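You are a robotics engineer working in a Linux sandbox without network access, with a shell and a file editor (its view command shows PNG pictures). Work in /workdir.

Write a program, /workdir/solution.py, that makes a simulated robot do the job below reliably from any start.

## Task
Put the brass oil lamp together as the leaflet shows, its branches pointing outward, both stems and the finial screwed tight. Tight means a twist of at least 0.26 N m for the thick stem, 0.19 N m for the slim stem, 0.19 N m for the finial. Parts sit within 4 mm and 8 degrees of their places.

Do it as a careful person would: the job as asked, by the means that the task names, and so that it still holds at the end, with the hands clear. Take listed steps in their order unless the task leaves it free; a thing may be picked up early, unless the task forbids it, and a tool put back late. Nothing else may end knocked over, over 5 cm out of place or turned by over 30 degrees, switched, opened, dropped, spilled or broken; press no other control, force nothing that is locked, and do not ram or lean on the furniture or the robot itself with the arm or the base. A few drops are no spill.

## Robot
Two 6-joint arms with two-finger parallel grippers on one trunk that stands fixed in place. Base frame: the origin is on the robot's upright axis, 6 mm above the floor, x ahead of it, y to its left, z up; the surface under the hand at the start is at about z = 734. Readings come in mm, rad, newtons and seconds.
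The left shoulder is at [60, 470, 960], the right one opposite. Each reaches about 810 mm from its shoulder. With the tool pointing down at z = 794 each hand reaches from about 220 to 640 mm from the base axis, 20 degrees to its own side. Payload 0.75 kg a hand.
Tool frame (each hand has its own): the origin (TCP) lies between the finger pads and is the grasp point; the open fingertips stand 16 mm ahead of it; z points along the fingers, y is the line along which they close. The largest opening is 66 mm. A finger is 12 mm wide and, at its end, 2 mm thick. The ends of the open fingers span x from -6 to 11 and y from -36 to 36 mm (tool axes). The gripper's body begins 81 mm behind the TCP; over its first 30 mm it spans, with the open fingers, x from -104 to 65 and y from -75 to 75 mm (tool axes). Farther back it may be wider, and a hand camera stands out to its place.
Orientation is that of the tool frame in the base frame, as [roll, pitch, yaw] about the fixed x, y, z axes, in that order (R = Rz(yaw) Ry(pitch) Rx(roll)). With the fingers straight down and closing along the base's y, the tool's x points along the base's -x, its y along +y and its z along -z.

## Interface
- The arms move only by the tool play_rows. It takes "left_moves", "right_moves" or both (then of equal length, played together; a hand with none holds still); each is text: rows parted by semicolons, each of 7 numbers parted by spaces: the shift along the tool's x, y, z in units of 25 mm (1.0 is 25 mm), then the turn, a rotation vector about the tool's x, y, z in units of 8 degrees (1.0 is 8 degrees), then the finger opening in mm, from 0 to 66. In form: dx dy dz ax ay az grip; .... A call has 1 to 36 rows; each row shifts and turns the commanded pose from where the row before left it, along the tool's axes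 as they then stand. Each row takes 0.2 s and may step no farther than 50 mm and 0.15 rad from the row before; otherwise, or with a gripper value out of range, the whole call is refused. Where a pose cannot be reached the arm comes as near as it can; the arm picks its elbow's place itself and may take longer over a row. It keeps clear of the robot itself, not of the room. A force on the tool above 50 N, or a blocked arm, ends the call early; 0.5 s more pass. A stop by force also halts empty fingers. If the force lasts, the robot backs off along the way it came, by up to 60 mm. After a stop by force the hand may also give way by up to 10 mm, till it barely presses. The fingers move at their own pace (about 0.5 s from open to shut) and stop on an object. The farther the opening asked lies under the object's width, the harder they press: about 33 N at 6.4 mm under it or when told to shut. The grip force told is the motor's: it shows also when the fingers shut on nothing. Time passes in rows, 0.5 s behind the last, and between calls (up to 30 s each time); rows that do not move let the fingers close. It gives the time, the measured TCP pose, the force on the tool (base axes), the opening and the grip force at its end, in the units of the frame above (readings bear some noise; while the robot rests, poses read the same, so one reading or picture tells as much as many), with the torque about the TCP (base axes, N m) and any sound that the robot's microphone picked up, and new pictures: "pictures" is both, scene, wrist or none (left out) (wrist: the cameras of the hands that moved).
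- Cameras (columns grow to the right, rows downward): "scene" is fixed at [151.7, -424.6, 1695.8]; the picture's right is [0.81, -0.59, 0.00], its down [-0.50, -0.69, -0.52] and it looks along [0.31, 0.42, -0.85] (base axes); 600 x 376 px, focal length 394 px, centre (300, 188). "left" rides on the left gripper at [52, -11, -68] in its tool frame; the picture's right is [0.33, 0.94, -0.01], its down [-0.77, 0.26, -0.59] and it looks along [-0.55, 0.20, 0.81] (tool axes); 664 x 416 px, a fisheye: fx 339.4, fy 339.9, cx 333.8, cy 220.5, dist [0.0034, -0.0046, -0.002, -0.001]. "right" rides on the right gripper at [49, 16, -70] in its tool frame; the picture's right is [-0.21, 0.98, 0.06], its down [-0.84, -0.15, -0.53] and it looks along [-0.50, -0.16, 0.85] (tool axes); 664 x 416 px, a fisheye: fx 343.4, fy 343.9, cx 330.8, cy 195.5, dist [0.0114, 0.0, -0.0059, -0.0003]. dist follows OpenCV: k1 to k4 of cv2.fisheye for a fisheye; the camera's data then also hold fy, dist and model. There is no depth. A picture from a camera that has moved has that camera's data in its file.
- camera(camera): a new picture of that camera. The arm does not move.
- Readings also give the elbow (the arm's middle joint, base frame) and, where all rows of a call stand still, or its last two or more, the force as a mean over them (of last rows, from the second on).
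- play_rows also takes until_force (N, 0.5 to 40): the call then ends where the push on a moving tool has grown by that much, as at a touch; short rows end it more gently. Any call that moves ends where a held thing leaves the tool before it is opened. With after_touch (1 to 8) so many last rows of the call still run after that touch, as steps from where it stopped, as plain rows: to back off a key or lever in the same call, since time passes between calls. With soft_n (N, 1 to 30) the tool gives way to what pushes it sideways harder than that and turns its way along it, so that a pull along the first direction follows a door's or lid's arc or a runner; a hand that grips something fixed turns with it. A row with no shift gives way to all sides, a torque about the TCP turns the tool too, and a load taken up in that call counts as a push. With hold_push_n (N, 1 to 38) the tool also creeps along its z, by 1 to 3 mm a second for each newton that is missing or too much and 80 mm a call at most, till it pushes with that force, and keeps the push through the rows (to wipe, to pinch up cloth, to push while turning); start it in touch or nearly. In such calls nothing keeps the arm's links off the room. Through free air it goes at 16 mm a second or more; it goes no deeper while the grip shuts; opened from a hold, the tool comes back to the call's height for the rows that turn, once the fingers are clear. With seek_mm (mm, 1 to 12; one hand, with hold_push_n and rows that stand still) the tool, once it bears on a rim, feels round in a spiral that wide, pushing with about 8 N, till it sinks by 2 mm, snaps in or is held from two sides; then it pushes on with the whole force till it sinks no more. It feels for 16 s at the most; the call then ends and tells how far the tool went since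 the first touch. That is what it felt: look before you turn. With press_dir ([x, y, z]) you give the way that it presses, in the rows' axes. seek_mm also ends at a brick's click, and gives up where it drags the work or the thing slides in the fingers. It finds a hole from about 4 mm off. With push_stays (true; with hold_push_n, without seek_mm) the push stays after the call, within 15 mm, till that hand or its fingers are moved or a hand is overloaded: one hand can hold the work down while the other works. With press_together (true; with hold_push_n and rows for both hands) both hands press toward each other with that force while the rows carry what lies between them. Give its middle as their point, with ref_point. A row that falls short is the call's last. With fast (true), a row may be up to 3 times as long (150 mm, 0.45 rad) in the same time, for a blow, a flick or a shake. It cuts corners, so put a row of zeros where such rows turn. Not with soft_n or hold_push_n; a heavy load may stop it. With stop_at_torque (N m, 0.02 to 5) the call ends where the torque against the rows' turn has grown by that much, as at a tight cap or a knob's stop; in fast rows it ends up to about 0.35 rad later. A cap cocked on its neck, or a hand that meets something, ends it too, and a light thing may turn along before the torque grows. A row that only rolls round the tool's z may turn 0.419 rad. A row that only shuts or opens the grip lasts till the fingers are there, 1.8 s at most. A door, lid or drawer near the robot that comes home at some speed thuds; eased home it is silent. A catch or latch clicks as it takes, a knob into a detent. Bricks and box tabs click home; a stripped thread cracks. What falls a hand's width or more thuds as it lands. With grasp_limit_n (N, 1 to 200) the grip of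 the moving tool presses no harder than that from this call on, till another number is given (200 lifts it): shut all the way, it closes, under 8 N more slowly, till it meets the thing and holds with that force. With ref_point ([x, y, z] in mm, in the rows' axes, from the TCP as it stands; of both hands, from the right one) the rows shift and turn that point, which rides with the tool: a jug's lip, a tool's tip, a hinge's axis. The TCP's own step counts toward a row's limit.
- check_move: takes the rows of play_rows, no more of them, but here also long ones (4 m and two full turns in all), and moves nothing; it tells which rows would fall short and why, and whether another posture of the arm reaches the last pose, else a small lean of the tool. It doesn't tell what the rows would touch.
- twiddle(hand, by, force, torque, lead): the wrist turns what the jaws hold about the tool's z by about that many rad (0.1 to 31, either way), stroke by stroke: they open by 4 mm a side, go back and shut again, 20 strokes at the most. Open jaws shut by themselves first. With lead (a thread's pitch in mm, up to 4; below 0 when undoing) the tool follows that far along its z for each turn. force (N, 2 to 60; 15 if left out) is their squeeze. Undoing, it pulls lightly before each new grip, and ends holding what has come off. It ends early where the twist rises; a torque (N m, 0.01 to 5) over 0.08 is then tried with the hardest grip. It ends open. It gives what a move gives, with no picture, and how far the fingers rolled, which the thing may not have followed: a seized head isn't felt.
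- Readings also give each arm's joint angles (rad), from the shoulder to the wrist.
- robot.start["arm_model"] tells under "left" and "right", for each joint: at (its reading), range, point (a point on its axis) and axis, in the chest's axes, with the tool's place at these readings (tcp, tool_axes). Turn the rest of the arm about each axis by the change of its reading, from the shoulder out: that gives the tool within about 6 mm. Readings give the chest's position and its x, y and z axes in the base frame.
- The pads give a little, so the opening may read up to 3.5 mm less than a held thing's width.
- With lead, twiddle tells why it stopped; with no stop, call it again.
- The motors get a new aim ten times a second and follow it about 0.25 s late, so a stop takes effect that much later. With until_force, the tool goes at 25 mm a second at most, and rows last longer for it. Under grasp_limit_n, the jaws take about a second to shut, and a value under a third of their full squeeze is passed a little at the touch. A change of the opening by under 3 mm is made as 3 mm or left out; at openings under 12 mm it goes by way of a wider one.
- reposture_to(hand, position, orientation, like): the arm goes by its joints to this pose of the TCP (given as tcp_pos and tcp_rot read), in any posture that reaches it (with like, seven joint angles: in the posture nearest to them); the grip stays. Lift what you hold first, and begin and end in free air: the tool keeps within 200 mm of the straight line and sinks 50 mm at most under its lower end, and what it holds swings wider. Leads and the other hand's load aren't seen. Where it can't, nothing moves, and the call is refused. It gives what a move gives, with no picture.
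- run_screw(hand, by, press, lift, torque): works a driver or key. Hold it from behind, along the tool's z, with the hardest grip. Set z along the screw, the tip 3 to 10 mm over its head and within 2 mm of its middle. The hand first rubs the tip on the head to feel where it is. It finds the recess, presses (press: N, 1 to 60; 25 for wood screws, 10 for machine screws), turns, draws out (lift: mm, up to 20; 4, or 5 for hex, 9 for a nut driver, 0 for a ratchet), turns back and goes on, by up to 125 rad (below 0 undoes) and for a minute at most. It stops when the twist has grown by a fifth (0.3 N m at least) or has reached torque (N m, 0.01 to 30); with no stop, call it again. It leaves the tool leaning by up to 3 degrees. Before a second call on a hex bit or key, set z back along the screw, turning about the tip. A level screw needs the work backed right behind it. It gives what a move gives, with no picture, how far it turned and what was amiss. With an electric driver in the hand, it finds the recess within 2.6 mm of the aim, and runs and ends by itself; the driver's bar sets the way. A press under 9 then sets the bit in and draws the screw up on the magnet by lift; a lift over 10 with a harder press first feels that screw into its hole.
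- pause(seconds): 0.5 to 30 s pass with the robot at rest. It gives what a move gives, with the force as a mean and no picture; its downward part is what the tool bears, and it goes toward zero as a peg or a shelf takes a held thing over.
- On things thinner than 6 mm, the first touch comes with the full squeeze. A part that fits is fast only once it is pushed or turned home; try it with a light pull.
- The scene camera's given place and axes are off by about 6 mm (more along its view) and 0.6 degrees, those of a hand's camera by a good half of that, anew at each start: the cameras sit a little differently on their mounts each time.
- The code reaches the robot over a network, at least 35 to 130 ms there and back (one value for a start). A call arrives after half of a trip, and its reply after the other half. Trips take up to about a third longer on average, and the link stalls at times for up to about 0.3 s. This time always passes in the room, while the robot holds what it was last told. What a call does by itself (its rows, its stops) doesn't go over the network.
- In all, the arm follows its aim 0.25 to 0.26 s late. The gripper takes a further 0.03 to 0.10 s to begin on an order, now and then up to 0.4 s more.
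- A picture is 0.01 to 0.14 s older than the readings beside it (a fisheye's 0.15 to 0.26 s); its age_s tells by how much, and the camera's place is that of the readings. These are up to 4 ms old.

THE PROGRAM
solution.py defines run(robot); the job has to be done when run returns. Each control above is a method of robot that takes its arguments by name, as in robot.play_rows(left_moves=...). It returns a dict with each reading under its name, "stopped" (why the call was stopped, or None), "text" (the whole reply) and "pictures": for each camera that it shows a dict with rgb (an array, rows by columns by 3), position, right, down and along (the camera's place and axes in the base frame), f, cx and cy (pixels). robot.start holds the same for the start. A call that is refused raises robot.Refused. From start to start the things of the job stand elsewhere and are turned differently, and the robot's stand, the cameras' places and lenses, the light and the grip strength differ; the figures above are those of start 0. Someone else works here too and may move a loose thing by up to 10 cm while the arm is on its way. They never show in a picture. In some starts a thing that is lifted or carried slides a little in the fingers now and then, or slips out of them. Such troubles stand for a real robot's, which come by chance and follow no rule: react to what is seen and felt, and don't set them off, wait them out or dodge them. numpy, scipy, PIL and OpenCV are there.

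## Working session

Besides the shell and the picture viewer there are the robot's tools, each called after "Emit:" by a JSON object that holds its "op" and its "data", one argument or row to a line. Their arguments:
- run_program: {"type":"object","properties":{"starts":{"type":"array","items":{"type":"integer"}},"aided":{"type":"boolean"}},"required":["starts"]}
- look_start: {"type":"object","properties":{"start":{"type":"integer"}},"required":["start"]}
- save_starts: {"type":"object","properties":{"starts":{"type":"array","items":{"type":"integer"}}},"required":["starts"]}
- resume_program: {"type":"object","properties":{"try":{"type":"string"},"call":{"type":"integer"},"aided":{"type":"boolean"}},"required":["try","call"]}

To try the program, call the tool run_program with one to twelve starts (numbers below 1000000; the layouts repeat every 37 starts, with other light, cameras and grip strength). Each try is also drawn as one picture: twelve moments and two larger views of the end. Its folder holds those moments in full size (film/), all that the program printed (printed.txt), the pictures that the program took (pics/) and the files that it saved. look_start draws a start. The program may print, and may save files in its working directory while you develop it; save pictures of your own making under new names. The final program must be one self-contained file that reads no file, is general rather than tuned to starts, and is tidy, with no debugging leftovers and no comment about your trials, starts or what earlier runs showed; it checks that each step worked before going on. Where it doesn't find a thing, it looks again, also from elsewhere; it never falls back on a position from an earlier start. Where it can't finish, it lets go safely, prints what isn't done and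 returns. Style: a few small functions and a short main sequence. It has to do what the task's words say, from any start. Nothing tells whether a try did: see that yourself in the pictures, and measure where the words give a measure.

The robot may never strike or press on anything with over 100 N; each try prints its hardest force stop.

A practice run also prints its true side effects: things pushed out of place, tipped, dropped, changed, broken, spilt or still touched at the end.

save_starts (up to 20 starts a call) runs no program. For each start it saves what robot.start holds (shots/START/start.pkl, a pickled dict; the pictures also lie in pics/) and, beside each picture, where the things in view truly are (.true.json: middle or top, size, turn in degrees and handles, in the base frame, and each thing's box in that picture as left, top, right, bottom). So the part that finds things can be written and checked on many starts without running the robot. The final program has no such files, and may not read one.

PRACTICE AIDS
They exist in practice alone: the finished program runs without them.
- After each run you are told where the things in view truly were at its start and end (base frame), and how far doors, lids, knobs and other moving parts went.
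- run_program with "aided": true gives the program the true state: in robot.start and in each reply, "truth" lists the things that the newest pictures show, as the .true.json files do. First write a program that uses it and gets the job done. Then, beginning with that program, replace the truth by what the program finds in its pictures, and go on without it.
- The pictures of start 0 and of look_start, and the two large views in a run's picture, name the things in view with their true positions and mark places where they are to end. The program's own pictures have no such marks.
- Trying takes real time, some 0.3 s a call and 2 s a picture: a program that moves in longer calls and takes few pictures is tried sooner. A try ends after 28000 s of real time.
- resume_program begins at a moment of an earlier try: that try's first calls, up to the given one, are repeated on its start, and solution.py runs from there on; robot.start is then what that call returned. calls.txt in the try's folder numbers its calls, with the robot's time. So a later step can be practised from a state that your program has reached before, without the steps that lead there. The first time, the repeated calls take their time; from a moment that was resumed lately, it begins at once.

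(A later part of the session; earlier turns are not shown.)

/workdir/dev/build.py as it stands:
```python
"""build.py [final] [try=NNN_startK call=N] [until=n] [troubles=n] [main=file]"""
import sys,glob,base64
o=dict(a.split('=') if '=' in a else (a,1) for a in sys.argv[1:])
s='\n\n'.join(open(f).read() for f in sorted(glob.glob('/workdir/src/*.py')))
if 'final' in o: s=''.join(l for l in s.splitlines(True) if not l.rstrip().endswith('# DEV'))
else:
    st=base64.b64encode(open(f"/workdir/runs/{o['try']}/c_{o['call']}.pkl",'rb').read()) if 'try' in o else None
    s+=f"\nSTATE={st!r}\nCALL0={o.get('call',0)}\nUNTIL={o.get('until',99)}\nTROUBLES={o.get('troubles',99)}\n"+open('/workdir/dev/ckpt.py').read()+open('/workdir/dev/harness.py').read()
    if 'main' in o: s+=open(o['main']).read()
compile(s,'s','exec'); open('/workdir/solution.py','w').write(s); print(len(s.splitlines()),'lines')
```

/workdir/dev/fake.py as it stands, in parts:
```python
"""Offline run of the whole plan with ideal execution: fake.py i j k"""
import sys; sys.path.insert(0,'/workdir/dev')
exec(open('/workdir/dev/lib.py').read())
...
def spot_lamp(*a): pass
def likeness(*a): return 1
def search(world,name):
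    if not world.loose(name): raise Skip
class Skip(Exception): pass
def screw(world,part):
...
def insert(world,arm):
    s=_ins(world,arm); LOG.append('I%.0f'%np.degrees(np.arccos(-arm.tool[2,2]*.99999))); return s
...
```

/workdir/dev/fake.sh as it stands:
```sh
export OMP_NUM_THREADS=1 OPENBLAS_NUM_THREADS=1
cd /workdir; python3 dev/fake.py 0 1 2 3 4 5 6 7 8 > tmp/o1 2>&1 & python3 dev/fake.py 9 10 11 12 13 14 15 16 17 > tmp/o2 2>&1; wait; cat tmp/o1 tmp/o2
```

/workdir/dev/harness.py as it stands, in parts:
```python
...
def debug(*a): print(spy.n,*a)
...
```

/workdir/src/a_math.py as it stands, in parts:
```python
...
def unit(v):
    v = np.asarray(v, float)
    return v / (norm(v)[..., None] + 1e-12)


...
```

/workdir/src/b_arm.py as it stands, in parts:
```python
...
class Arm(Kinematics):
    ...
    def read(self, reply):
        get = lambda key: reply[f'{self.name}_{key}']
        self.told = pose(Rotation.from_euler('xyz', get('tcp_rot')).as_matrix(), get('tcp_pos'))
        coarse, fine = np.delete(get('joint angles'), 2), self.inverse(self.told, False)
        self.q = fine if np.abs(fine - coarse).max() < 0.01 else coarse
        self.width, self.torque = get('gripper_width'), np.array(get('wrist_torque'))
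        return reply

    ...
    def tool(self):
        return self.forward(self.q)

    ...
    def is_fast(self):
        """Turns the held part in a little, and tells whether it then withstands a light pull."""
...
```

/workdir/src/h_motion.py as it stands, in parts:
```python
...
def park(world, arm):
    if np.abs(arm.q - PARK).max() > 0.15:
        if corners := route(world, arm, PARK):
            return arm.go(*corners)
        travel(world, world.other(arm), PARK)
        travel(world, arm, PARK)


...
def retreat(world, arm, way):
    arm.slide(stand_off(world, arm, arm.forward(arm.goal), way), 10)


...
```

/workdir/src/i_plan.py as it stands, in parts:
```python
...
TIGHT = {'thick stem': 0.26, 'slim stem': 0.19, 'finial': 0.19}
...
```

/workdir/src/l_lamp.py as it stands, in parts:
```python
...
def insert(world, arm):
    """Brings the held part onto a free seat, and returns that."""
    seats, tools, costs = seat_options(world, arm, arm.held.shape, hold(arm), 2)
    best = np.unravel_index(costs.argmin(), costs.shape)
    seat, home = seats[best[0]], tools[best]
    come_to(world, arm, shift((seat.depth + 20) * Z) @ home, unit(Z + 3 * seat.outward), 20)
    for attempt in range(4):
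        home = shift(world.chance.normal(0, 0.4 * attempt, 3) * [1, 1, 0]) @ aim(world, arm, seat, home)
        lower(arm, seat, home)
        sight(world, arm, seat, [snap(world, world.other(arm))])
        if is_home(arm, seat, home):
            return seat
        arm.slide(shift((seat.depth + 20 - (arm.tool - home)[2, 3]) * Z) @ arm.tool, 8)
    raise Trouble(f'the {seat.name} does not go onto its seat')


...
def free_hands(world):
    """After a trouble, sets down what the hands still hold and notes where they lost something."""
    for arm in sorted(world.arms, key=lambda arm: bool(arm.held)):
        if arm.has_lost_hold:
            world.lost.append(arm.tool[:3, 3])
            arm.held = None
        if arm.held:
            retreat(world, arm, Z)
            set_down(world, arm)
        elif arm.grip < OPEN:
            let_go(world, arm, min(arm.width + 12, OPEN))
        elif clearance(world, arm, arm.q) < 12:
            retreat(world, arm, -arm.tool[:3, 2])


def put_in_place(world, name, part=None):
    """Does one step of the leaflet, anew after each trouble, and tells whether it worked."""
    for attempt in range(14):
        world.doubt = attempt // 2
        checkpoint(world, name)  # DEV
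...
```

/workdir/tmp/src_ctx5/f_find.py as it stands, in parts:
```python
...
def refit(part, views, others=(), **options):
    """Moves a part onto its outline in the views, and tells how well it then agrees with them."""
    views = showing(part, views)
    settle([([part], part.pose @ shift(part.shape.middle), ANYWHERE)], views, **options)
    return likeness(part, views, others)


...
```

```bash
cd /workdir && cat > tmp/e.py <<'E'
import sys; sys.path.insert(0,'/workdir/dev'); from ed import *
sub('l_lamp','''            retreat(world, arm, -arm.tool[:3, 2])


def put_in_place''','''            retreat(world, arm, -arm.tool[:3, 2])
    if world.doubt:
        for arm in world.chance.permutation(world.arms):
            park(world, arm)


def put_in_place''')
s=open('/workdir/dev/fake.py').read()
s=s.replace("def likeness(*a): return 1\n","def likeness(*a): return 1\ndef refit(*a): return 1\nArm.is_fast=lambda s:True\n")
open('/workdir/dev/fake.py','w').write(s)
E
python3 tmp/e.py && (timeout 560 sh dev/fake.sh > tmp/fake.out 2>&1; cut -c1-60 tmp/fake.out; grep -o 'TROUBLE<[^>]*>\|FAILED\|noroute\|n=[0-9]* sim.*\|Error.*' tmp/fake.out | tr '\n' ';')
```

```text
0 d=[501, 627] | fo: l23 | fo: | dr: l0 I0 | th: l51@29 I40 
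1 d=[514, 614] | fo: l60 | fo: | dr: l0 I0 | th: l49@30 I40 
2 d=[501, 627] | fo: l50 | fo: | dr: l18 I2 | th: l53@27!0 I
3 d=[502, 616] | fo: l0 | fo: | dr: l11 I11 | th: l40@30 I50
4 d=[671, 498] | fo: r23 | fo: | dr: r11 I11 | th: r49@29 I4
5 d=[642, 505] | fo: r23 | fo: | dr: r0 I0 | th: l30@30 I60 
6 d=[509, 701] | fo: l50 | fo: | dr: l30 I40 | th: l40@28 I5
7 d=[500, 576] | fo: l0 | fo: | dr: l0 I0 | th: l25@29 I67 l
8 d=[505, 642] | fo: l23 | fo: | dr: l0 I0 | th: l0@26 I0 l0
9 d=[675, 503] | fo: r30 | fo: | dr: l25 I40 | th: l40@28 I5
10 d=[501, 627] | fo: l23 | fo: | dr: l0 I0 | th: l39@27 I50
11 d=[505, 642] | fo: l23 | fo: | dr: l0 I0 | th: l49@30 I40
12 d=[504, 580] | fo: l0 | fo: | dr: l8 I21 | th: l29@27 I60
13 d=[675, 503] | fo: r50 | fo: | dr: l40 I40 | th: l40@28 I
14 d=[503, 697] | fo: l30 | fo: | dr: l11 I11 | th: l31@30 I
15 d=[499, 602] | fo: l0 | fo: | dr: l0 I0 | th: l49@30 I40 
16 d=[690, 509] | fo: r60 | fo: | dr: l40 I40 | th: l29@27 I
17 d=[505, 642] | fo: l60 | fo: | dr: l0 I0 | th: l50@27 I40
n=871 sim=1440 cpu=45s;n=871 sim=1459 cpu=36s;n=894 sim=1484 cpu=37s;n=871 sim=1439 cpu=34s;n=898 sim=1508 cpu=35s;n=879 sim=1472 cpu=65s;n=921 sim=1575 cpu=56s;n=848 sim=1391 cpu=29s;n=820 sim=1372 cpu=45s;n=773 sim=1299 cpu=23s;n=1038 sim=1740 cpu=108s;n=871 sim=1468 cpu=51s;n=871 sim=1463 cpu=36s;n=819 sim=1358 cpu=29s;n=924 sim=1616 cpu=71s;n=825 sim=1353 cpu=25s;n=915 sim=1520 cpu=33s;n=894 sim=1514 cpu=52s;
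```

```bash
cd /workdir && cat src/f_find.py src/g_world.py src/d_view.py
```

```text
# ---------------------------------------------------------------- finding parts

VOXEL = 4.0
ANYWHERE = np.repeat([8, 0.2], 3)


def rim_near(part, views, most):
    """Rays of the views' brass outlines that pass near a part: view number, eye, direction, outward direction."""
    found = []
    for k, view in enumerate(views):
        rays, outward = view.brass_rim
        middle, axes = apply(inv(view.pose), part.middle), view.pose[:3, :3].T
        near = np.flatnonzero((norm(np.cross(rays, middle)) < part.shape.radius + 10) & (rays @ middle > 0))
        near = near[::int(len(near) * max(1, norm(middle) / 200) / most) + 1]
        found.append((np.full(len(near), k), np.tile(view.eye, (len(near), 1)), rays[near] @ axes, outward[near] @ axes))
    return [np.concatenate(column) for column in zip(*found)]


def rim_misses(part, rim, blur):
    """For each ray of a rim: view number, outward direction, the part's point by it, their distance and a weight."""
    owner, eyes, rays, outward = rim
    axes = part.pose[:3, :3]
    gaps, where = part.shape.overhang(apply(inv(part.pose), eyes), rays @ axes, outward @ axes, 2 * blur)
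    weights = (np.maximum(1 - (gaps / (3 * blur)) ** 2, 0) / (3 * blur)) ** 2
    return np.c_[owner, outward, apply(part.pose, where), gaps, weights]


def levers(pivot, misses):
    outward = misses[:, 1:4] @ pivot[:3, :3]
    return np.c_[outward, np.cross(apply(inv(pivot), misses[:, 4:7]), outward)]


def settle(bodies, views, blurs=(3, 2.4, 1.8, 1.3, 1, 0.7, 0.5, 0.5), most=150):
    """Moves bodies onto their outlines in the views. A body is (parts, pivot, likely move in the pivot's axes)."""
    rims = {part: rim_near(part, views, most) for parts, *_ in bodies for part in parts}
    first = np.array([pivot for _, pivot, _ in bodies])
    pivots, prior = first, np.concatenate([spread for *_, spread in bodies]) ** -2.0
    for blur in blurs:
        misses = [np.vstack([rim_misses(part, rims[part], blur) for part in parts]) for parts, *_ in bodies]
        slopes, misses = block_diag(*map(levers, pivots, misses)), np.vstack(misses)
        slopes = np.c_[levers(pivots[0], misses), slopes]
        matrix, vector = np.diag(prior), -prior * to_twist(inv(first) @ pivots).ravel()
        for own in (misses[:, 0] == k for k in range(len(views))):
            piece, pull = loosen(slopes[own], *misses[own, 7:].T)
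            matrix, vector = matrix + piece[6:, 6:], vector + pull[6:]
        moves = pivots @ from_twist(np.linalg.solve(matrix, vector).reshape(-1, 6)) @ inv(pivots)
        pivots = moves @ pivots
        for (parts, *_), move in zip(bodies, moves):
            for part in parts:
                part.pose = move @ part.pose


def likeness(part, views, others=()):
    """Near 1 where the views show brass all over a part's silhouette and none just around it, other parts aside."""
    shape, counts = part.shape, []
    points = apply(part.pose, shape.skin[:240] + shape.normals[:240] * np.resize([-1, 3.5], (240, 1)))
    for view in views:
        rays, marks = unit(points - view.eye), at(view.marks, view.project(points))
        for other in set(others) - {part}:
            marks[other.passing(view.eye, rays) < 1.5] = 0
        gaps, nearness = part.passing(view.eye, rays), min(1, 200 / norm(view.eye - part.middle)) ** 2
        counts.append([nearness * np.sum(zone & mark) for zone in (gaps < -0.7, gaps > 1.5) for mark in (marks < -0.5, marks > 0.5)])
    spilt, covered, clear, crowded = np.transpose(counts)
    share = np.average(np.minimum(spilt / (spilt + covered + 1), 0.3), weights=spilt + covered + 1e-6)
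    return clear.sum() / (clear.sum() + crowded.sum() + 1) * covered.sum() / (covered.sum() + 2) - 4 * share


def showing(part, views, most=8):
    """The views that show the most of a part."""
    worth = [view.share(part) ** 2 / norm(view.eye - part.middle) for view in views]
    return [views[k] for k in np.argsort(worth)[::-1][:most]]


def refit(part, views, others=(), **options):
    """Moves a part onto its outline in the views, and tells how well it then agrees with them."""
    views = showing(part, views)
    settle([([part], part.pose @ shift(part.shape.middle), ANYWHERE)], views, **options)
    return likeness(part, views, others)


def carve(views, low, high):
    """The points in a box that the views show as brass: x, y, z and how well the views agree."""
    points = grid(*(np.arange(a, b, VOXEL, np.float32) for a, b in zip(low, high)))
    votes = np.zeros((len(points), 2), np.int8)
    for view in views:
        near = np.flatnonzero((votes[:, 1] < 4) & (norm(points - view.eye) < 480))
        marks = at(view.marks, view.project(points[near]))
        votes[near] += np.stack([marks > 0, marks < -0.9], 1)
    return np.c_[points, 0.7 ** votes[:, 1]][(votes[:, 0] > 1 + 2 * votes[:, 1]) & (votes[:, 1] < 4)]


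@functools.cache
def probes(shape, usual):
    """A shape's attitudes, and for each its lowest point, 40 points in it and 24 around it as seen from above."""
    angles = np.vstack([grid(circle(max(1, round(24 * np.sin(tilt)))), [tilt], circle(24)[:-(-24 // shape.symmetry)])
                        for tilt in np.radians(shape.tilts if usual else range(0, 91 if shape.name == 'hub' else 181, 15))])
    inner, outer = spread_out(shape.body[:400], 40), shape.skin[:100] + 7 * shape.normals[:100]
    turns = turn(2, angles[:, 0]) @ turn(1, angles[:, 1]) @ turn(2, angles[:, 2]) @ shift(-inner[0])
    points = []
    for T in turns:
        ring = outer[np.argsort(-shape.graze(outer, np.tile(T[2, :3], (100, 1)))[0])[:24]]
        points.append(apply(T, np.vstack([inner, ring, shape.skin[(shape.skin @ T[2, :3]).argmin()]])))
    return turns, np.array(points)[:, -1], np.array(points)[:, :-1]


def guesses(world, shape, usual, hull, left, count):
    """The poses in which a shape best fills the carved hull around its unexplained points."""
    low = hull[:, :3].min(0) - 32 * VOXEL
    cells = lambda points: np.round((points[..., :3] - low) / VOXEL).astype(int)
    solid, fresh = np.zeros((2, *cells(hull.max(0) + 32 * VOXEL)), np.float32)
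    solid[tuple(cells(hull).T)], fresh[tuple(cells(left).T)] = hull[:, 3], left[:, 3]
    near = ndimage.maximum_filter(solid, 3).ravel() > 0
    soft = ndimage.gaussian_filter(solid + fresh, 0.5).ravel() / 2
    shadow = np.repeat(np.sqrt(fresh.max(2)), fresh.shape[2])
    turns, lowest, points = probes(shape, usual)
    strides = np.array(solid.strides) // solid.itemsize
    offsets, found = np.round(points / VOXEL).astype(int) @ strides, []
    for anchors in np.array_split(left[:, :3], len(left) * len(turns) // 200000 + 1):
        index = cells(anchors) @ strides
        a, t = np.nonzero(sum(near[index[:, None] + offsets[:, k]].view(np.int8) for k in range(1, 8)) > 4)
        scores = soft[index[a, None] + offsets[t, :40]].mean(1) - shadow[index[a, None] + offsets[t, 40:]].mean(1)
        best = np.argsort(-scores)[:2000]
        afloat = np.abs(world.ground_distance(anchors[a[best]] + lowest[t[best]]))
        found.append((scores[best] - 0.015 * afloat, shift(anchors[a[best]]) @ turns[t[best]]))
    scores, poses = (np.concatenate(column) for column in zip(*found))
    poses = poses[np.argsort(-scores - 0.1 * (poses[:, 2, 2] > 0.99))[:20000]]
    ends = shape.middle + 50 * np.array([Z, -Z, X * (shape.symmetry < ROUND)])
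    for _ in range(count):
        if len(poses):
            yield Part(shape, poses[0])
            poses = poses[norm(apply(poses, ends) - apply(poses[0], ends)).max(1) > 20]


def unexplained(points, part):
    """Leaves out the points in, under and over a part."""
    return points[part.passing(points[:, :3], Z) >= 5]


def recognise(world, views, low, high):
    """Adds the missing parts that lie in a box to the world, and keeps the brass that is left over as hints."""
    hull = carve(views, [*low, world.height + 2], [*high, world.height + 115])
    hull = left = hull[(world.ground_distance(hull[:, :3]) > 0) & (on_map(world.foreign, hull) > 0)]
    for part in world.parts:
        left = unexplained(left, part)
    for usual, enough in (True, 0.65), (False, 0.45):
        for shape in world.missing():
            tried = list(guesses(world, shape, usual, hull, left, 8 if usual else 16)) if len(left) else []
            scores = [refit(part, views, blurs=(4, 3.5, 3, 2.4, 1.8, 1.3, 1), most=50) + world.has_room(part) for part in tried]
            tried = [tried[k] for k in np.argsort(scores)[-2:]]
            scores = [refit(part, views, world.parts) * world.has_room(part) for part in tried]
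            if tried: len(views) < 20 and debug(f'   {shape.name:13s}', np.array(scores), tried[np.argmax(scores)], len(left))  # DEV
            if max(scores, default=0) > enough:
                world.parts.append(tried[np.argmax(scores)])
                left = unexplained(left, world.parts[-1])
    outside = ((world.hints[:, :2] < low) | (world.hints[:, :2] > high)).any(1)
    world.hints = np.vstack([world.hints[outside], left[:, :3]])
# ---------------------------------------------------------------- what stands around

# Boxes on the boards: x, y and half the size along x, y, and the height of the top.
BLOCKS = [(x, *rest) for x in (-105, -35, 35, 105) for rest in ((-100, 11, 11, 40), (-46, 8, 5, 25))]
PEGS = [(-105, y, 2.5, 2.5, 21) for y in (-90, 0, 90)]
PLATFORM, MAST = np.array([185, 900, 845]), np.array([230, 260, 2000])
HALF_TABLE = 760


def box_distance(points, half):
    beyond = np.abs(points) - half
    return norm(np.maximum(beyond, 0)) + np.minimum(beyond.max(-1), 0)


def map_distance(region):
    return np.float32(5 * (ndimage.distance_transform_edt(~region) - ndimage.distance_transform_edt(region)))


def on_map(layer, points):
    return sample(layer, (points[..., 1] - MAP_Y[0]) / 5, (points[..., 0] - MAP_X[0]) / 5)


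def darkness(views, spots):
    """How much darker the views show spots than what lies right around them."""
    points = spots[:, None] + 7.5 * np.array([0 * X, X, Y, -X, -Y])
    found = []
    for view in views:
        pixels = view.project(points)
        light = at(view.rgb[..., 0].astype(np.float32), pixels)[at(view.open, pixels).all(1)] + 5
        found.extend(np.log(light[:, 1:].mean(1) / light[:, 0]) if norm(view.eye - spots.mean(0)) < 400 else [])
    return np.median(found)


class World:
    """The arms, the table, the boards with their blocks and pegs, and the parts that no hand holds."""

    def __init__(self, arms, bench, views):
        self.arms, self.height, self.scale, self.boards = arms, *bench[:2], board_poses(bench)
        self.shapes = {name: Shape(name, self.scale) for name in SOLIDS}
        self.parts, self.lamp, self.lost, self.hints = [], [], [], np.zeros((0, 3))
        self.chance, self.doubt, self.site = np.random.default_rng(0), 0, None
        self.place_boxes(views)
        self.map_table(views)

    def place_boxes(self, views):
        ways = [board @ turn(2, yaw) for board in self.boards for yaw in (0, np.pi)]
        spots = lambda boxes, z: self.scale * np.array([(x, y, z) for x, y, *_ in boxes])
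        blocked = np.argmax([darkness(views, apply(T, spots(BLOCKS[::2], 40))) for T in ways])
        pegged = max(ways[:2] if blocked > 1 else ways[2:], key=lambda T: darkness(views, apply(T, spots(PEGS, 15))))
        self.boxes = [(T @ shift(self.scale * np.array([x, y, 0])), self.scale * np.array(half))
                      for T, boxes in ((ways[blocked], BLOCKS), (pegged, PEGS)) for x, y, *half in boxes + [(0, 0, *BOARD)]]

    def map_table(self, views):
        """Maps the distance to where the bare table ends, and to the leaflet and the cloths that lie at its back."""
        cells = grid(MAP_X, MAP_Y, [self.height + 1]).reshape(len(MAP_X), -1, 3)
        green = from_above(views, 'table', self.height) > 0.4 * from_above(views, 'open', self.height)
        wide = map_distance(map_distance(green | (self.ground_distance(cells) < 0)) > 36) < 38
        outskirts = (np.abs(cells[..., 0] - 480) > 315) | (np.abs(cells[..., 1]) > 710)
        beyond = ndimage.binary_propagation(wide & outskirts, mask=wide)
        self.inland, self.foreign = map_distance(beyond), map_distance(beyond & (cells[..., 0] > 480))

    def missing(self):
        known = [part.name for part in self.parts + [arm.held for arm in self.arms if arm.held]]
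        return [shape for shape in self.shapes.values() for _ in range(shape.count - known.count(shape.name))]

    def loose(self, name=None):
        return [part for part in self.parts if part not in self.lamp and name in (None, part.name)]

    def other(self, arm):
        return self.arms[arm is self.arms[0]]

    def nearest(self, point):
        return min(self.arms, key=lambda arm: norm(arm.shoulder - point))

    @property
    def builder(self):
        return self.nearest(self.lamp[0].middle)

    def ground_distance(self, points):
        gaps = points[..., 2] - self.height
        low = gaps < 110
        points, least = points[low], gaps[low]
        for T, half in self.boxes:
            near = np.abs(points[:, 1] - T[1, 3]) < norm(half[:2]) + 70
            least[near] = np.minimum(least[near], box_distance(apply(inv(T), points[near]), half))
        gaps[low] = least
        return gaps

    def distance(self, points, ignore=()):
        """The distance to anything but the arms. The leaflet is tall and leans back, and walls may stand at the table's ends."""
        height, aside = points[..., 2] - self.height, np.abs(points[..., 1] - self.boards[:, 1, 3].mean())
        foreign = np.maximum(on_map(self.foreign, points) + 0.25 * height, height - np.where(aside < 410, 270, 35))
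        robot = np.minimum(box_distance(points, PLATFORM), box_distance(points + 300 * X, MAST))
        gaps = np.minimum.reduce([self.ground_distance(points), foreign, robot, HALF_TABLE - aside])
        for part in set(self.parts) - set(ignore):
            near = norm(points - part.middle) < part.shape.radius + 70
            gaps[near] = np.minimum(gaps[near], part.distance(points[near]))
        return gaps

    def has_room(self, part):
        """Whether a part rests on something without reaching into it."""
        points = apply(part.pose, part.shape.body[:100])
        gaps = np.min([self.ground_distance(points)] + [other.distance(points) for other in self.parts if other is not part], 0)
        return np.mean(gaps < -1) < 0.2 and gaps.min() < 12

    def screen(self, view):
        """Classifies a view, taking it that a part may lie behind the blocks or the other hand."""
        mask, other = np.ones_like(view.open), self.other(view.arm)
        for piece in *finger_pieces(other.width), *PALM_BOXES:
            view.cover(mask, apply(other.tool, piece.reshape(-1, 3)))
        mask = cv2.erode(mask, np.ones((7, 7), np.uint8))
        for T, half in self.boxes[:len(BLOCKS)]:
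            view.cover(mask, apply(T, grid([-half[0], half[0]], [-half[1], half[1]], [14, half[2]])))
        view.classify(mask)
# ---------------------------------------------------------------- pictures

ROUGH_HEIGHT = 740
GAMMA = 2.2


def camera_pose(picture):
    return frame(picture['position'], picture['along'], picture['down'])


class Lens:
    """A hand camera's fisheye, and the colours that it gives to the table and the boards."""

    def __init__(self, picture):
        self.focal = np.array([picture['f'], picture['fy']])
        self.centre = np.array([picture['cx'], picture['cy']]) - 0.5
        self.distortion = np.r_[picture['dist'][::-1], 1]
        self.size = np.array(picture['rgb'].shape[1::-1])
        self.table_red = self.wood_red = self.dull = self.white = None

    def project(self, points):
        off = np.hypot(points[..., 0], points[..., 1]) + 1e-9
        angle = np.minimum(np.arctan2(off, points[..., 2]), 1.5)
        bent = angle * np.polyval(self.distortion, angle ** 2)
        return points[..., :2] * (bent / off)[..., None] * self.focal + self.centre

    def rays(self, pixels):
        flat = (pixels - self.centre) / self.focal
        angle = bent = norm(flat)[..., None]
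        for _ in range(4):
            angle = bent / np.polyval(self.distortion, angle ** 2)
        return np.concatenate([unit(flat) * np.sin(angle), np.cos(angle)], -1)

    def opening(self, mount, width):
        """The mask of what the camera sees past its own fingers."""
        mask = np.zeros(self.size[::-1], np.uint8)
        cv2.circle(mask, tuple(self.centre.astype(int).tolist()), int(self.focal[0] * 1.0), 1, -1)
        for ends in finger_pieces(width):
            rings = self.project(apply(inv(mount), np.linspace(*ends, 7))).astype(np.int32)
            for k in range(6):
                cv2.fillConvexPoly(mask, cv2.convexHull(rings[k:k + 2].reshape(-1, 2)), 0)
        return cv2.erode(mask, np.ones((11, 11), np.uint8), borderValue=0)

    def learn_colours(self, views):
        seen = []
        for view in views:
            pixels = view.project(grid(np.arange(340, 680, 6), np.arange(-540, 540, 6), [ROUGH_HEIGHT]))
            seen.append(at(view.hues(), pixels)[at(view.open, pixels) > 0])
        seen = np.vstack(seen)
        seen = seen[seen[:, 1] < 0.5]
        wooden = seen[:, 0] > np.percentile(seen[:, 0], [10, 90]).mean()
        table, wood = np.median(seen[~wooden], 0), np.median(seen[wooden], 0)
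        self.table_red, self.wood_red = np.interp([0.28, 0.55], [0, 1], [table[0], wood[0]])
        self.dull = max(table[1], wood[1])
        self.white = np.percentile([view.rgb[..., 1].max() for view in views], 60)


def at(image, pixels):
    return sample(image, pixels[..., 0], pixels[..., 1])


class View:
    """A hand camera's picture with the arm's state when it was taken."""

    def __init__(self, arm, picture):
        self.arm, self.lens, self.q, self.width = arm, arm.lens, arm.q, arm.width
        self.told_mount = inv(arm.told) @ camera_pose(picture)
        self.rgb = (cv2.GaussianBlur(picture['rgb'] ** np.float32(GAMMA), (0, 0), 0.7) ** (1 / GAMMA)).round().astype(np.uint8)
        self.place()

    def place(self):
        mount = self.told_mount @ from_twist(self.arm.errors[6:12])
        self.tool = self.arm.forward(self.q)
        self.pose = self.tool @ mount
        self.eye = self.pose[:3, 3]
        self.open = self.lens.opening(mount, self.width)

    def project(self, points):
        return self.lens.project(apply(inv(self.pose), points))

    def share(self, part):
        """How much of a part is in sight."""
        return at(self.open, self.project(apply(part.pose, part.shape.skin[:40]))).mean()

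    def cover(self, mask, corners):
        if (apply(inv(self.pose), corners)[:, 2] > 10).all():
            cv2.fillConvexPoly(mask, cv2.convexHull(self.project(corners).round().astype(np.int32)), 0)

    def hues(self):
        r, g, b = cv2.split(self.rgb.astype(np.float32))
        return np.dstack([(r - g) / (r + g + 8), (g - b) / (g + 4)])

    def classify(self, unscreened=1):
        """Marks pixels as brass (1), something else (-1) or hidden (0), and traces the brass and the table."""
        r, g, b = cv2.split(self.rgb.astype(np.float32))
        red, yellow = cv2.split(self.hues())
        limit = np.minimum(8 + (self.lens.dull + 0.1) * g, np.where(red > 0.02, 48, 255))
        glare = (g > 0.91 * max(0.9 * self.lens.white, g.max())) & (red > self.lens.table_red / 2)
        brass = cv2.medianBlur(((g - b > limit) | glare).astype(np.uint8), 3)
        plain = (g > 110) | (g > 18) & (yellow < self.lens.dull + 0.12)
        table = cv2.medianBlur(((red < self.lens.table_red) & plain).astype(np.uint8), 5) * (1 - brass)
        self.marks = (self.open * np.where(brass, 1, -1.0 * plain * unscreened)).astype(np.float32)
        self.table, self.wood = self.open * table, self.open * (red > self.lens.wood_red) * (1 - brass)
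        self.brass = brass
        self.brass_rim = self.outline(brass, np.where(glare, 100, g - b - self.lens.dull * g), self.marks < 0)
        self.table_rim = self.outline(table, g ** GAMMA - 0.55 * r ** GAMMA, self.wood)
        return self

    def outline(self, mask, feature, outside):
        """Rays (camera frame) to where a feature drops at a mask's rim, and the outward directions there."""
        rims = [c[:, 0] for c in cv2.findContours(mask, cv2.RETR_LIST, cv2.CHAIN_APPROX_NONE)[0] if len(c) > 24]
        pixels = np.vstack(rims + [np.zeros((0, 2))])
        down, right = np.gradient(cv2.GaussianBlur(mask.astype(np.float32), (0, 0), 2))
        normals = -unit(np.stack([at(right, pixels), at(down, pixels)], 1))
        steps = np.arange(-3, 3.6, 0.5)
        profile = at(feature.astype(np.float32), pixels[:, None] + steps[:, None] * normals[:, None])
        drop = profile[:, :-2] - profile[:, 2:]
        drop = np.maximum(drop - 0.5 * drop.max(1, keepdims=True), 0)
        pixels = pixels + (drop @ steps[1:-1] / (drop.sum(1) + 1e-9))[:, None] * normals
        sure = (at(self.open, pixels - 2 * normals) > 0) & (at(outside.astype(np.uint8), pixels + 3 * normals) > 0)
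        rays = self.lens.rays(pixels[sure])
        return rays, unit(self.lens.rays((pixels + normals)[sure]) - rays)
```

```bash
cd /workdir && cat > tmp/e.py <<'E'
import sys; sys.path.insert(0,'/workdir/dev'); from ed import *
sub('l_lamp','''unit(Z + 3 * seat.outward), 20)
''','''unit(Z + 3 * seat.outward), 20)
    seat.name in TIGHT and debug('  free air', arm.is_fast())  # DEV
''')
E
python3 tmp/e.py && python3 dev/build.py troubles=12 && cat src/i_plan.py && df -h /workdir | tail -1 && du -sh runs
```

```text
2089 lines
# ---------------------------------------------------------------- choosing grasps and places

# Where a round part is gripped, by preference: height, radius, and how far ahead of the TCP that lies.
GRIPS = {'foot': [(50, 3.6, 4)], 'drip dish': [(13, 13, 10)], 'spouted dish': [(13.5, 13, 10)], 'hub': [(15, 28.2, 6)],
         'thick stem': [(30, 17.3, 6), (27, 17.3, 12)], 'slim stem': [(50, 12.4, 6), (50, 12.4, 12), (18, 7.5, 10)],
         'finial': [(10, 12.4, 9.5), (12, 12.4, 12), (5, 12.4, 12)], 'cup': [(25, 21.5, 7), (24, 21.5, 12)]}
# The part that carries each part, the seats on it, and how far the part sinks onto them.
SEATS = {'drip dish': ('foot', [shift(33.7 * Z)], 27), 'thick stem': ('foot', [shift(50.2 * Z)], 9),
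         'hub': ('thick stem', [shift(57 * Z)], 31), 'slim stem': ('thick stem', [shift(78.7 * Z)], 9),
         'branch': ('hub', turn(2, circle(4)) @ shift([21, 0, 24]) @ turn(1, 0.03), 23),
         'cup': ('branch', [shift([PIN_REACH, 0, 9.2])], 10),
         'spouted dish': ('slim stem', [shift(71.5 * Z)], 27), 'finial': ('slim stem', [shift(89.2 * Z)], 10)}
TIGHT = {'thick stem': 0.26, 'slim stem': 0.19, 'finial': 0.19}
ROLL_RANGE = 2.4

# The tool's pose in a part's frame, the part's width there, the opening to come with and how awkward that is.
GRASP = np.dtype([('pose', float, (4, 4)), ('width', float), ('opening', float), ('cost', float)])


class Seat(collections.namedtuple('Seat', 'carrier name number')):
    @property
    def pose(self):
        T = SEATS[self.name][1][self.number]
        return self.carrier.pose @ pose(T[:3, :3], self.carrier.shape.scale * T[:3, 3])

    @property
    def depth(self):
        return self.carrier.shape.scale * SEATS[self.name][2]

    @property
    def leeway(self):
        """How far aside a seated part may seem to be."""
        return 5 if self.name == 'branch' else 8

    @property
    def outward(self):
        """The way from which a part comes in to hover over the seat, if the stem doesn't let it come from above."""
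        return self.pose[:3, 0] * (self.name == 'branch')

    def home(self, part):
        """The pose on the seat that is nearest to a part's own."""
        local = inv(self.pose) @ part.pose
        return self.pose @ turn(2, np.arctan2(local[1, 0] - local[0, 1], local[0, 0] + local[1, 1]) * (part.shape.symmetry > 1))


def free_seats(world, name):
    carrier, places, _ = SEATS[name]
    seats = [Seat(part, name, number) for part in world.lamp if part.name == carrier for number in range(len(places))]
    return [seat for seat in seats if all(seat != part.seat for part in world.lamp)]


def branch_grips(scale):
    """Grips on a branch's flat faces and on its narrow ones: pose, width, depth and cost."""
    places = [(point, normal, 7.3, 11) for point, normal in zip(BRANCH_LINE[2:9], BRANCH_NORMALS[2:9])]
    for (x, z), (nx, nz), thickness, breadth in places + [((23.5, 15), (0.4, 0.9), 7.3, 11), ((0, -11), (1, 0), 7.3, 8)]:
        point = scale * np.array([x, 0, z])
        for flip in -1, 1:
            for angle in circle(24):
                yield frame(point, -Z, flip * Y) @ turn(1, angle), thickness, 7 if z > 0 else 11.5, z < 0
            for side, lean in grid([-1, 1], np.radians([0, -20, 20, -40, 40])):
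                yield frame(point, side * Y, [flip * nx, 0, flip * nz]) @ turn(1, lean), breadth, 11.5, abs(lean)


@functools.cache
def grasps(shape):
    """All grasps of a shape: (spin, grasp)."""
    if shape.name == 'branch':
        grips = list(branch_grips(shape.scale))
    else:
        grips = [(shift(shape.scale * height * Z) @ turn(1, np.pi + lean), 2 * radius, depth, abs(lean) + 2 * rank)
                 for rank, (height, radius, depth) in enumerate(GRIPS[shape.name]) for lean in circle(36) - np.pi]
    poses, widths, depths, costs = (np.array(column * 2) for column in zip(*grips))
    spare, aside = np.repeat([18, 10], len(grips)), 0 if shape.name in TIGHT else 2
    spins = turn(2, circle(shape.symmetry if shape.symmetry < 5 else ROUND))
    table = np.recarray((len(spins), len(poses)), GRASP)
    table.pose, table.width = spins[:, None] @ poses @ shift(-aside * X - depths[:, None] * Z), shape.scale * widths
    table.opening, table.cost = np.minimum(table.width + spare, OPEN), costs + 6 / spare
    balls = move_balls(table.pose[0], finger_balls(table.width[0]))
    return table[:, (shape.distance(balls[..., :3]) > balls[..., 3] - 2).all(1)]


def hold(arm):
    """The grasp that an arm has on its part, as its only option."""
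    return np.rec.array([(inv(arm.held.pose), arm.grasp.width, arm.grasp.opening, 0)], GRASP)


def best_first(options, costs):
    """The grasps that remain possible with further costs."""
    options = options.copy()
    options.cost += costs
    return options[np.argsort(options.cost)[:np.isfinite(options.cost).sum()]]


def strain(q):
    return np.exp(-np.minimum(q - JOINT_LOW, JOINT_HIGH - q) / 0.12).sum(-1)


def access(world, arm, tools, openings, squeeze_by=0):
    """The cost of reaching each pose along the open fingers and of leaving it upward; infinite where that can't be."""
    ways = [tools @ shift(-back * Z) for back in (2.5, 12, 30, 60)] + [shift(up * Z) @ tools for up in (25, 55)]
    q, other = arm.inverse(np.array(ways)), world.other(arm)
    slack = (squeeze_by - 2) / 100 * np.array([1, 1, 10 if squeeze_by < 2 else 1, 1, 1, 1])
    fine = (in_range(q, slack) & (np.abs(q - q[0]).max(-1) < 0.9)).all(0)
    costs = np.where(fine, strain(q).max(0), np.inf)
    others = laden_balls(other, other.q) if other.held else arm_balls(other, PARK, OPEN)
    for step in q:
        fine = np.isfinite(costs)
        gaps = gaps_around(world, arm_balls(arm, step[fine], np.broadcast_to(openings, fine.shape)[fine]), others)
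        costs[fine] += np.where(gaps.min(-1) > 1.3 - squeeze_by, 0.8 * np.exp(-gaps / 2).sum(-1), np.inf)
    return costs


def pick_options(world, arm, part, squeeze_by):
    """The grasps by which an arm can take a part, each at its best spin."""
    table = grasps(part.shape)
    costs = access(world, arm, part.pose @ table.pose, table.opening, squeeze_by) + world.doubt * world.chance.random(table.shape)
    return best_first(table[costs.argmin(0), range(table.shape[1])], costs.min(0))


def socket_bearing(world, hubs):
    """The angle from a hub's first socket to where it would point straight away from the arm, whose wrist can't turn so far."""
    away = -apply(inv(hubs), world.builder.shoulder)
    return np.arctan2(away[..., 1], away[..., 0])


def seat_options(world, arm, shape, options, squeeze_by, pivot=0):
    """The free seats, the tool's poses (seat, spin, grasp) that put a held part on them, and their costs."""
    seats = free_seats(world, shape.name)
    spins = turn(2, circle(1 if shape.symmetry == 1 else ROUND))
    tools = np.array([seat.pose for seat in seats])[:, None, None] @ spins[:, None] @ options.pose @ turn(1, pivot)
    costs = access(world, arm, tools, options.opening, squeeze_by)
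    if shape.name == 'hub':
        costs += 2 + 2 * np.cos(4 * socket_bearing(world, tools @ inv(options.pose)))
    return seats, tools, costs + 3 * (1 + tools[..., 2, 2]) + norm(options.pose[:, :2, 3]) / 15


def seatable(world, arm, shape, options, squeeze_by=0):
    """The grasps from which a part can be seated, the rather if it may also pivot between the pads."""
    options = best_first(options, seat_options(world, arm, shape, options, squeeze_by)[2].min((0, 1)))
    risks = [np.isinf(seat_options(world, arm, shape, options, 0, pivot)[2]).all((0, 1)) for pivot in (-0.17, 0.17)]
    return best_first(options, 2 * np.sum(risks, 0))


def hand_gaps(giver, given, taker, options):
    """How near two hands on one part come to each other, on their ways to it and from it too, for each option of the taker."""
    def swept(arm, grasp):
        palm = move_balls(inv(arm.tool), arm_balls(arm, arm.q, 0))[len(UPPER_ARM) + len(FOREARM):-2 * len(FINGER)]
        return np.concatenate([move_balls(grasp.pose @ shift(-back * Z), balls) for back, width in
                               ((0, grasp.width), (0, grasp.opening), (35, grasp.opening)) for balls in (palm, finger_balls(width))], -2)
    balls = swept(taker, options)
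    return (ball_distance(balls[..., :3], swept(giver, given)) - 1.3 * balls[..., 3]).min(-1)


def beside(giver, given, taker, options):
    """The taker's options that leave room for the giver's hand."""
    gaps = hand_gaps(giver, given, taker, options)
    return best_first(options, np.where(gaps > 3, 20 / gaps, np.inf))


def ease(world, arm, tools):
    """The cost of holding a hand out in each pose; infinite where it has too little room or can't draw back."""
    q = arm.inverse(tools[:, None] @ shift([0 * Z, -60 * Z]))
    fine = in_range(q, -np.array([0.05, 0.05, 0.3, 0.1, 0.1, 0.1])).all(1) & (np.ptp(q, axis=1).max(1) < 0.9)
    for chunk in np.array_split(np.flatnonzero(fine), fine.sum() // 1000 + 1):
        balls = arm_balls(arm, q[chunk], OPEN)
        fine[chunk] = (world.distance(balls[..., :3]) - balls[..., 3] > 25).all((1, 2))
    return np.where(fine, strain(q).mean(1), np.inf)


def offers(world, giver):
    """Poses of a tool, low over the table, in which it can hold a part out to the other hand, and their costs."""
    spots = grid(np.arange(330, 640, 75), np.arange(-240, 241, 80), world.height + np.array([110, 170, 260]))
    spots = spots[(world.distance(spots) > 80) & (on_map(world.inland, spots) > 90)]
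    bearing, slope, roll = grid(circle(12), np.radians([80, 100, 120, 140, 160]), circle(18)).T
    tools = (shift(spots)[:, None] @ turn(2, bearing) @ turn(1, slope) @ turn(2, roll)).reshape(-1, 4, 4)
    costs = ease(world, giver, tools) + (tools[:, 2, 3] - world.height) / 100
    return tools[np.isfinite(costs)], costs[np.isfinite(costs)]


def plan_handover(world, giver, shape, options):
    """The grasp from which a part can be passed on toward its seat, the tool's pose for that and the other hand's grasp."""
    if giver is world.builder and shape.name != 'branch':
        return None
    taker, table, (tools, tool_costs) = world.other(giver), grasps(shape), offers(world, giver)
    finals = np.tile(seatable(world, taker, shape, table[0])[:60], (len(table), 1))
    finals.pose = turn(2, circle(len(table)))[:, None] @ finals.pose
    back = seatable(world, giver, shape, table[0])[:giver is world.builder]
    for wanted in finals.ravel(), *(beside(giver, last, taker, table[0])[:120] for last in back):
        pairs = [(given.cost + taken.cost, given, taken) for given in options[:60] for taken in beside(giver, given, taker, wanted)[:60]]
        pairs, found = sorted(pairs, key=lambda pair: pair[0]), []
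        for cost, given, taken in pairs[:20] + pairs[20::len(pairs) // 150 + 1]:
            costs = tool_costs + ease(world, taker, tools @ (inv(given.pose) @ taken.pose)) if len(found) < 6 else np.inf
            if np.isfinite(costs).any():
                found.append((cost + costs.min(), (given, tools[costs.argmin()], taken)))
        if found:
            return cheapest(found)


def attitudes(shape, options):
    """The ways to set a part down from each grasp, lowest point at height 0, and their costs; the last ones let it topple."""
    if shape.name == 'branch':
        turns = [(turn(1, 0.13), 0), (turn(0, np.pi / 2), 0), (turn(0, -np.pi / 2), 0)]
    else:
        tilts = [(np.radians(tilt), 20) for tilt in shape.tilts[1:]] + [(0.2, 2)] * (shape.name == 'finial')
        turns = [(pose(), 0)] + [(turn(1, side * tilt), cost) for tilt, cost in tilts for side in (-1, 1)]
    turns = [(T @ turn(2, np.arctan2(*options.pose[:, :2, 1].T) * (shape.symmetry > 1)), cost) for T, cost in turns]
    for T, cost in turns + [(turn(0, np.pi + lean) @ inv(options.pose), 60) for lean in (-0.7, 0.7, 0)]:
        yield shift(-np.c_[apply(T, shape.middle)[:, :2], apply(T, shape.skin)[..., 2].min(1)]) @ T, cost


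def free_spots(world, arm, part):
    """Level spots with room for a part, handy for an arm and for the one nearest to the lamp, with their costs."""
    spots = grid(np.arange(270, 700, 30), np.arange(-660, 661, 30), world.height + world.scale * np.array([0, BOARD[2]]))
    reach = norm((part.shape.skin - part.shape.middle)[:, :2]).max() + 12
    level = np.abs(world.ground_distance(spots[:, None] + apply(turn(2, circle(16)), reach * X))).max(1) < 0.5
    things = [(other.middle, other.shape.radius + 50 * (other in world.lamp)) for other in world.parts if other is not part]
    things += [(T[:3, 3], norm(half[:2])) for T, half in world.boxes if half[0] < 50]
    room = np.min([norm((spots - middle)[:, :2]) - radius for middle, radius in things], 0) - reach
    fine = level & (room > 0) & (on_map(world.inland, spots) > reach + 50)
    spots = spots[fine]
    own, builder = (norm((spots - either.shoulder)[:, :2]) for either in (arm, world.builder))
    awkward = np.maximum(np.abs(builder - 420) - 110, 0) + np.maximum(own - 620, 0)
    costs = awkward / 20 + 30 / (room[fine] + 10) + norm(spots - part.middle) / 300 + world.doubt * world.chance.random(len(spots))
    return [(spots[k], costs[k]) for k in np.argsort(costs)[:80]]


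def best_rest(world, arm, part, options, squeeze_by=0):
    """The least cost of setting a part down, with the grasp and the part's pose for it."""
    best, spots = (np.inf, None, None), free_spots(world, arm, part)
    for attitude, extra in attitudes(part.shape, options):
        for spot, spot_cost in spots:
            if options.cost.min() + extra + spot_cost + 2 < best[0]:
                rests = (shift(spot) @ turn(2, circle(16)))[:, None] @ attitude
                facing = rests[..., :2, 2] @ unit((spot - arm.shoulder)[:2]) * (extra > 10)
                stranded = (rests[..., 2, 2] > 0.9) * (part.name == 'branch') * (norm((spot - world.builder.shoulder)[:2]) > 590)
                total = access(world, arm, rests @ options.pose, options.opening, squeeze_by) + 70 * stranded
                total += options.cost + extra + spot_cost + 3 * facing + world.doubt * world.chance.random(total.shape)
                yaw, k = np.unravel_index(total.argmin(), total.shape)
                best = min(best, (total.min(), options[k], rests[yaw, k]), key=lambda found: found[0])
    return best


def plan_pick(world, part, options, wanted):
    """The arm and grasp that take a part straight to its seat, else to the other hand, else to a better place; or None."""
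    direct = [(found[0].cost, (arm, found[0])) for arm in options
              if wanted and len(found := seatable(world, arm, part.shape, options[arm]))]
    if direct:
        return cheapest(direct)
    for arm in sorted(options, key=lambda arm: options[arm][0].cost):
        if plan := wanted and plan_handover(world, arm, part.shape, options[arm]):
            return arm, plan[0]
    rests = {arm: best_rest(world, arm, part, options[arm][:12]) for arm in options}
    return cheapest([(np.inf, None)] + [(cost, (arm, grasp)) for arm, (cost, grasp, _) in rests.items()])


def lamp_spot(world, foot):
    """Where the foot should stand: one arm can screw there, the other is near, and it can slide there."""
    spots = grid(np.arange(290, 600, 8), np.arange(-260, 261, 8), [world.height + 6])
    ring = apply(turn(2, circle(24)), (foot.shape.radius + 12) * X)
    way = np.linspace([*foot.middle[:2], world.height + 6], spots, 7)[1:, :, None] + ring
    near, far = np.sort([norm((spots - arm.shoulder)[:, :2]) for arm in world.arms], 0)
    crowding = sum(np.maximum(170 - norm(spots - part.middle), 0) for part in world.loose() if part is not foot)
    across = sum(spots[:, 1] * part.middle[1] < 0 for part in world.loose() if part.name in TIGHT)
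    costs = (np.maximum(near - 505, 0) / 2 + far / 30 + crowding / 40 + 2.5 * across + norm(spots - foot.middle) / 200
             + (6 - world.distance(way, [foot])).max(2).sum(0) / 3 + np.maximum(foot.shape.radius + 15 - on_map(world.inland, spots), 0))
    return spots[costs.argmin()]
/dev/vda        252G  8.3G   73G  11% /
6.6G	runs
```

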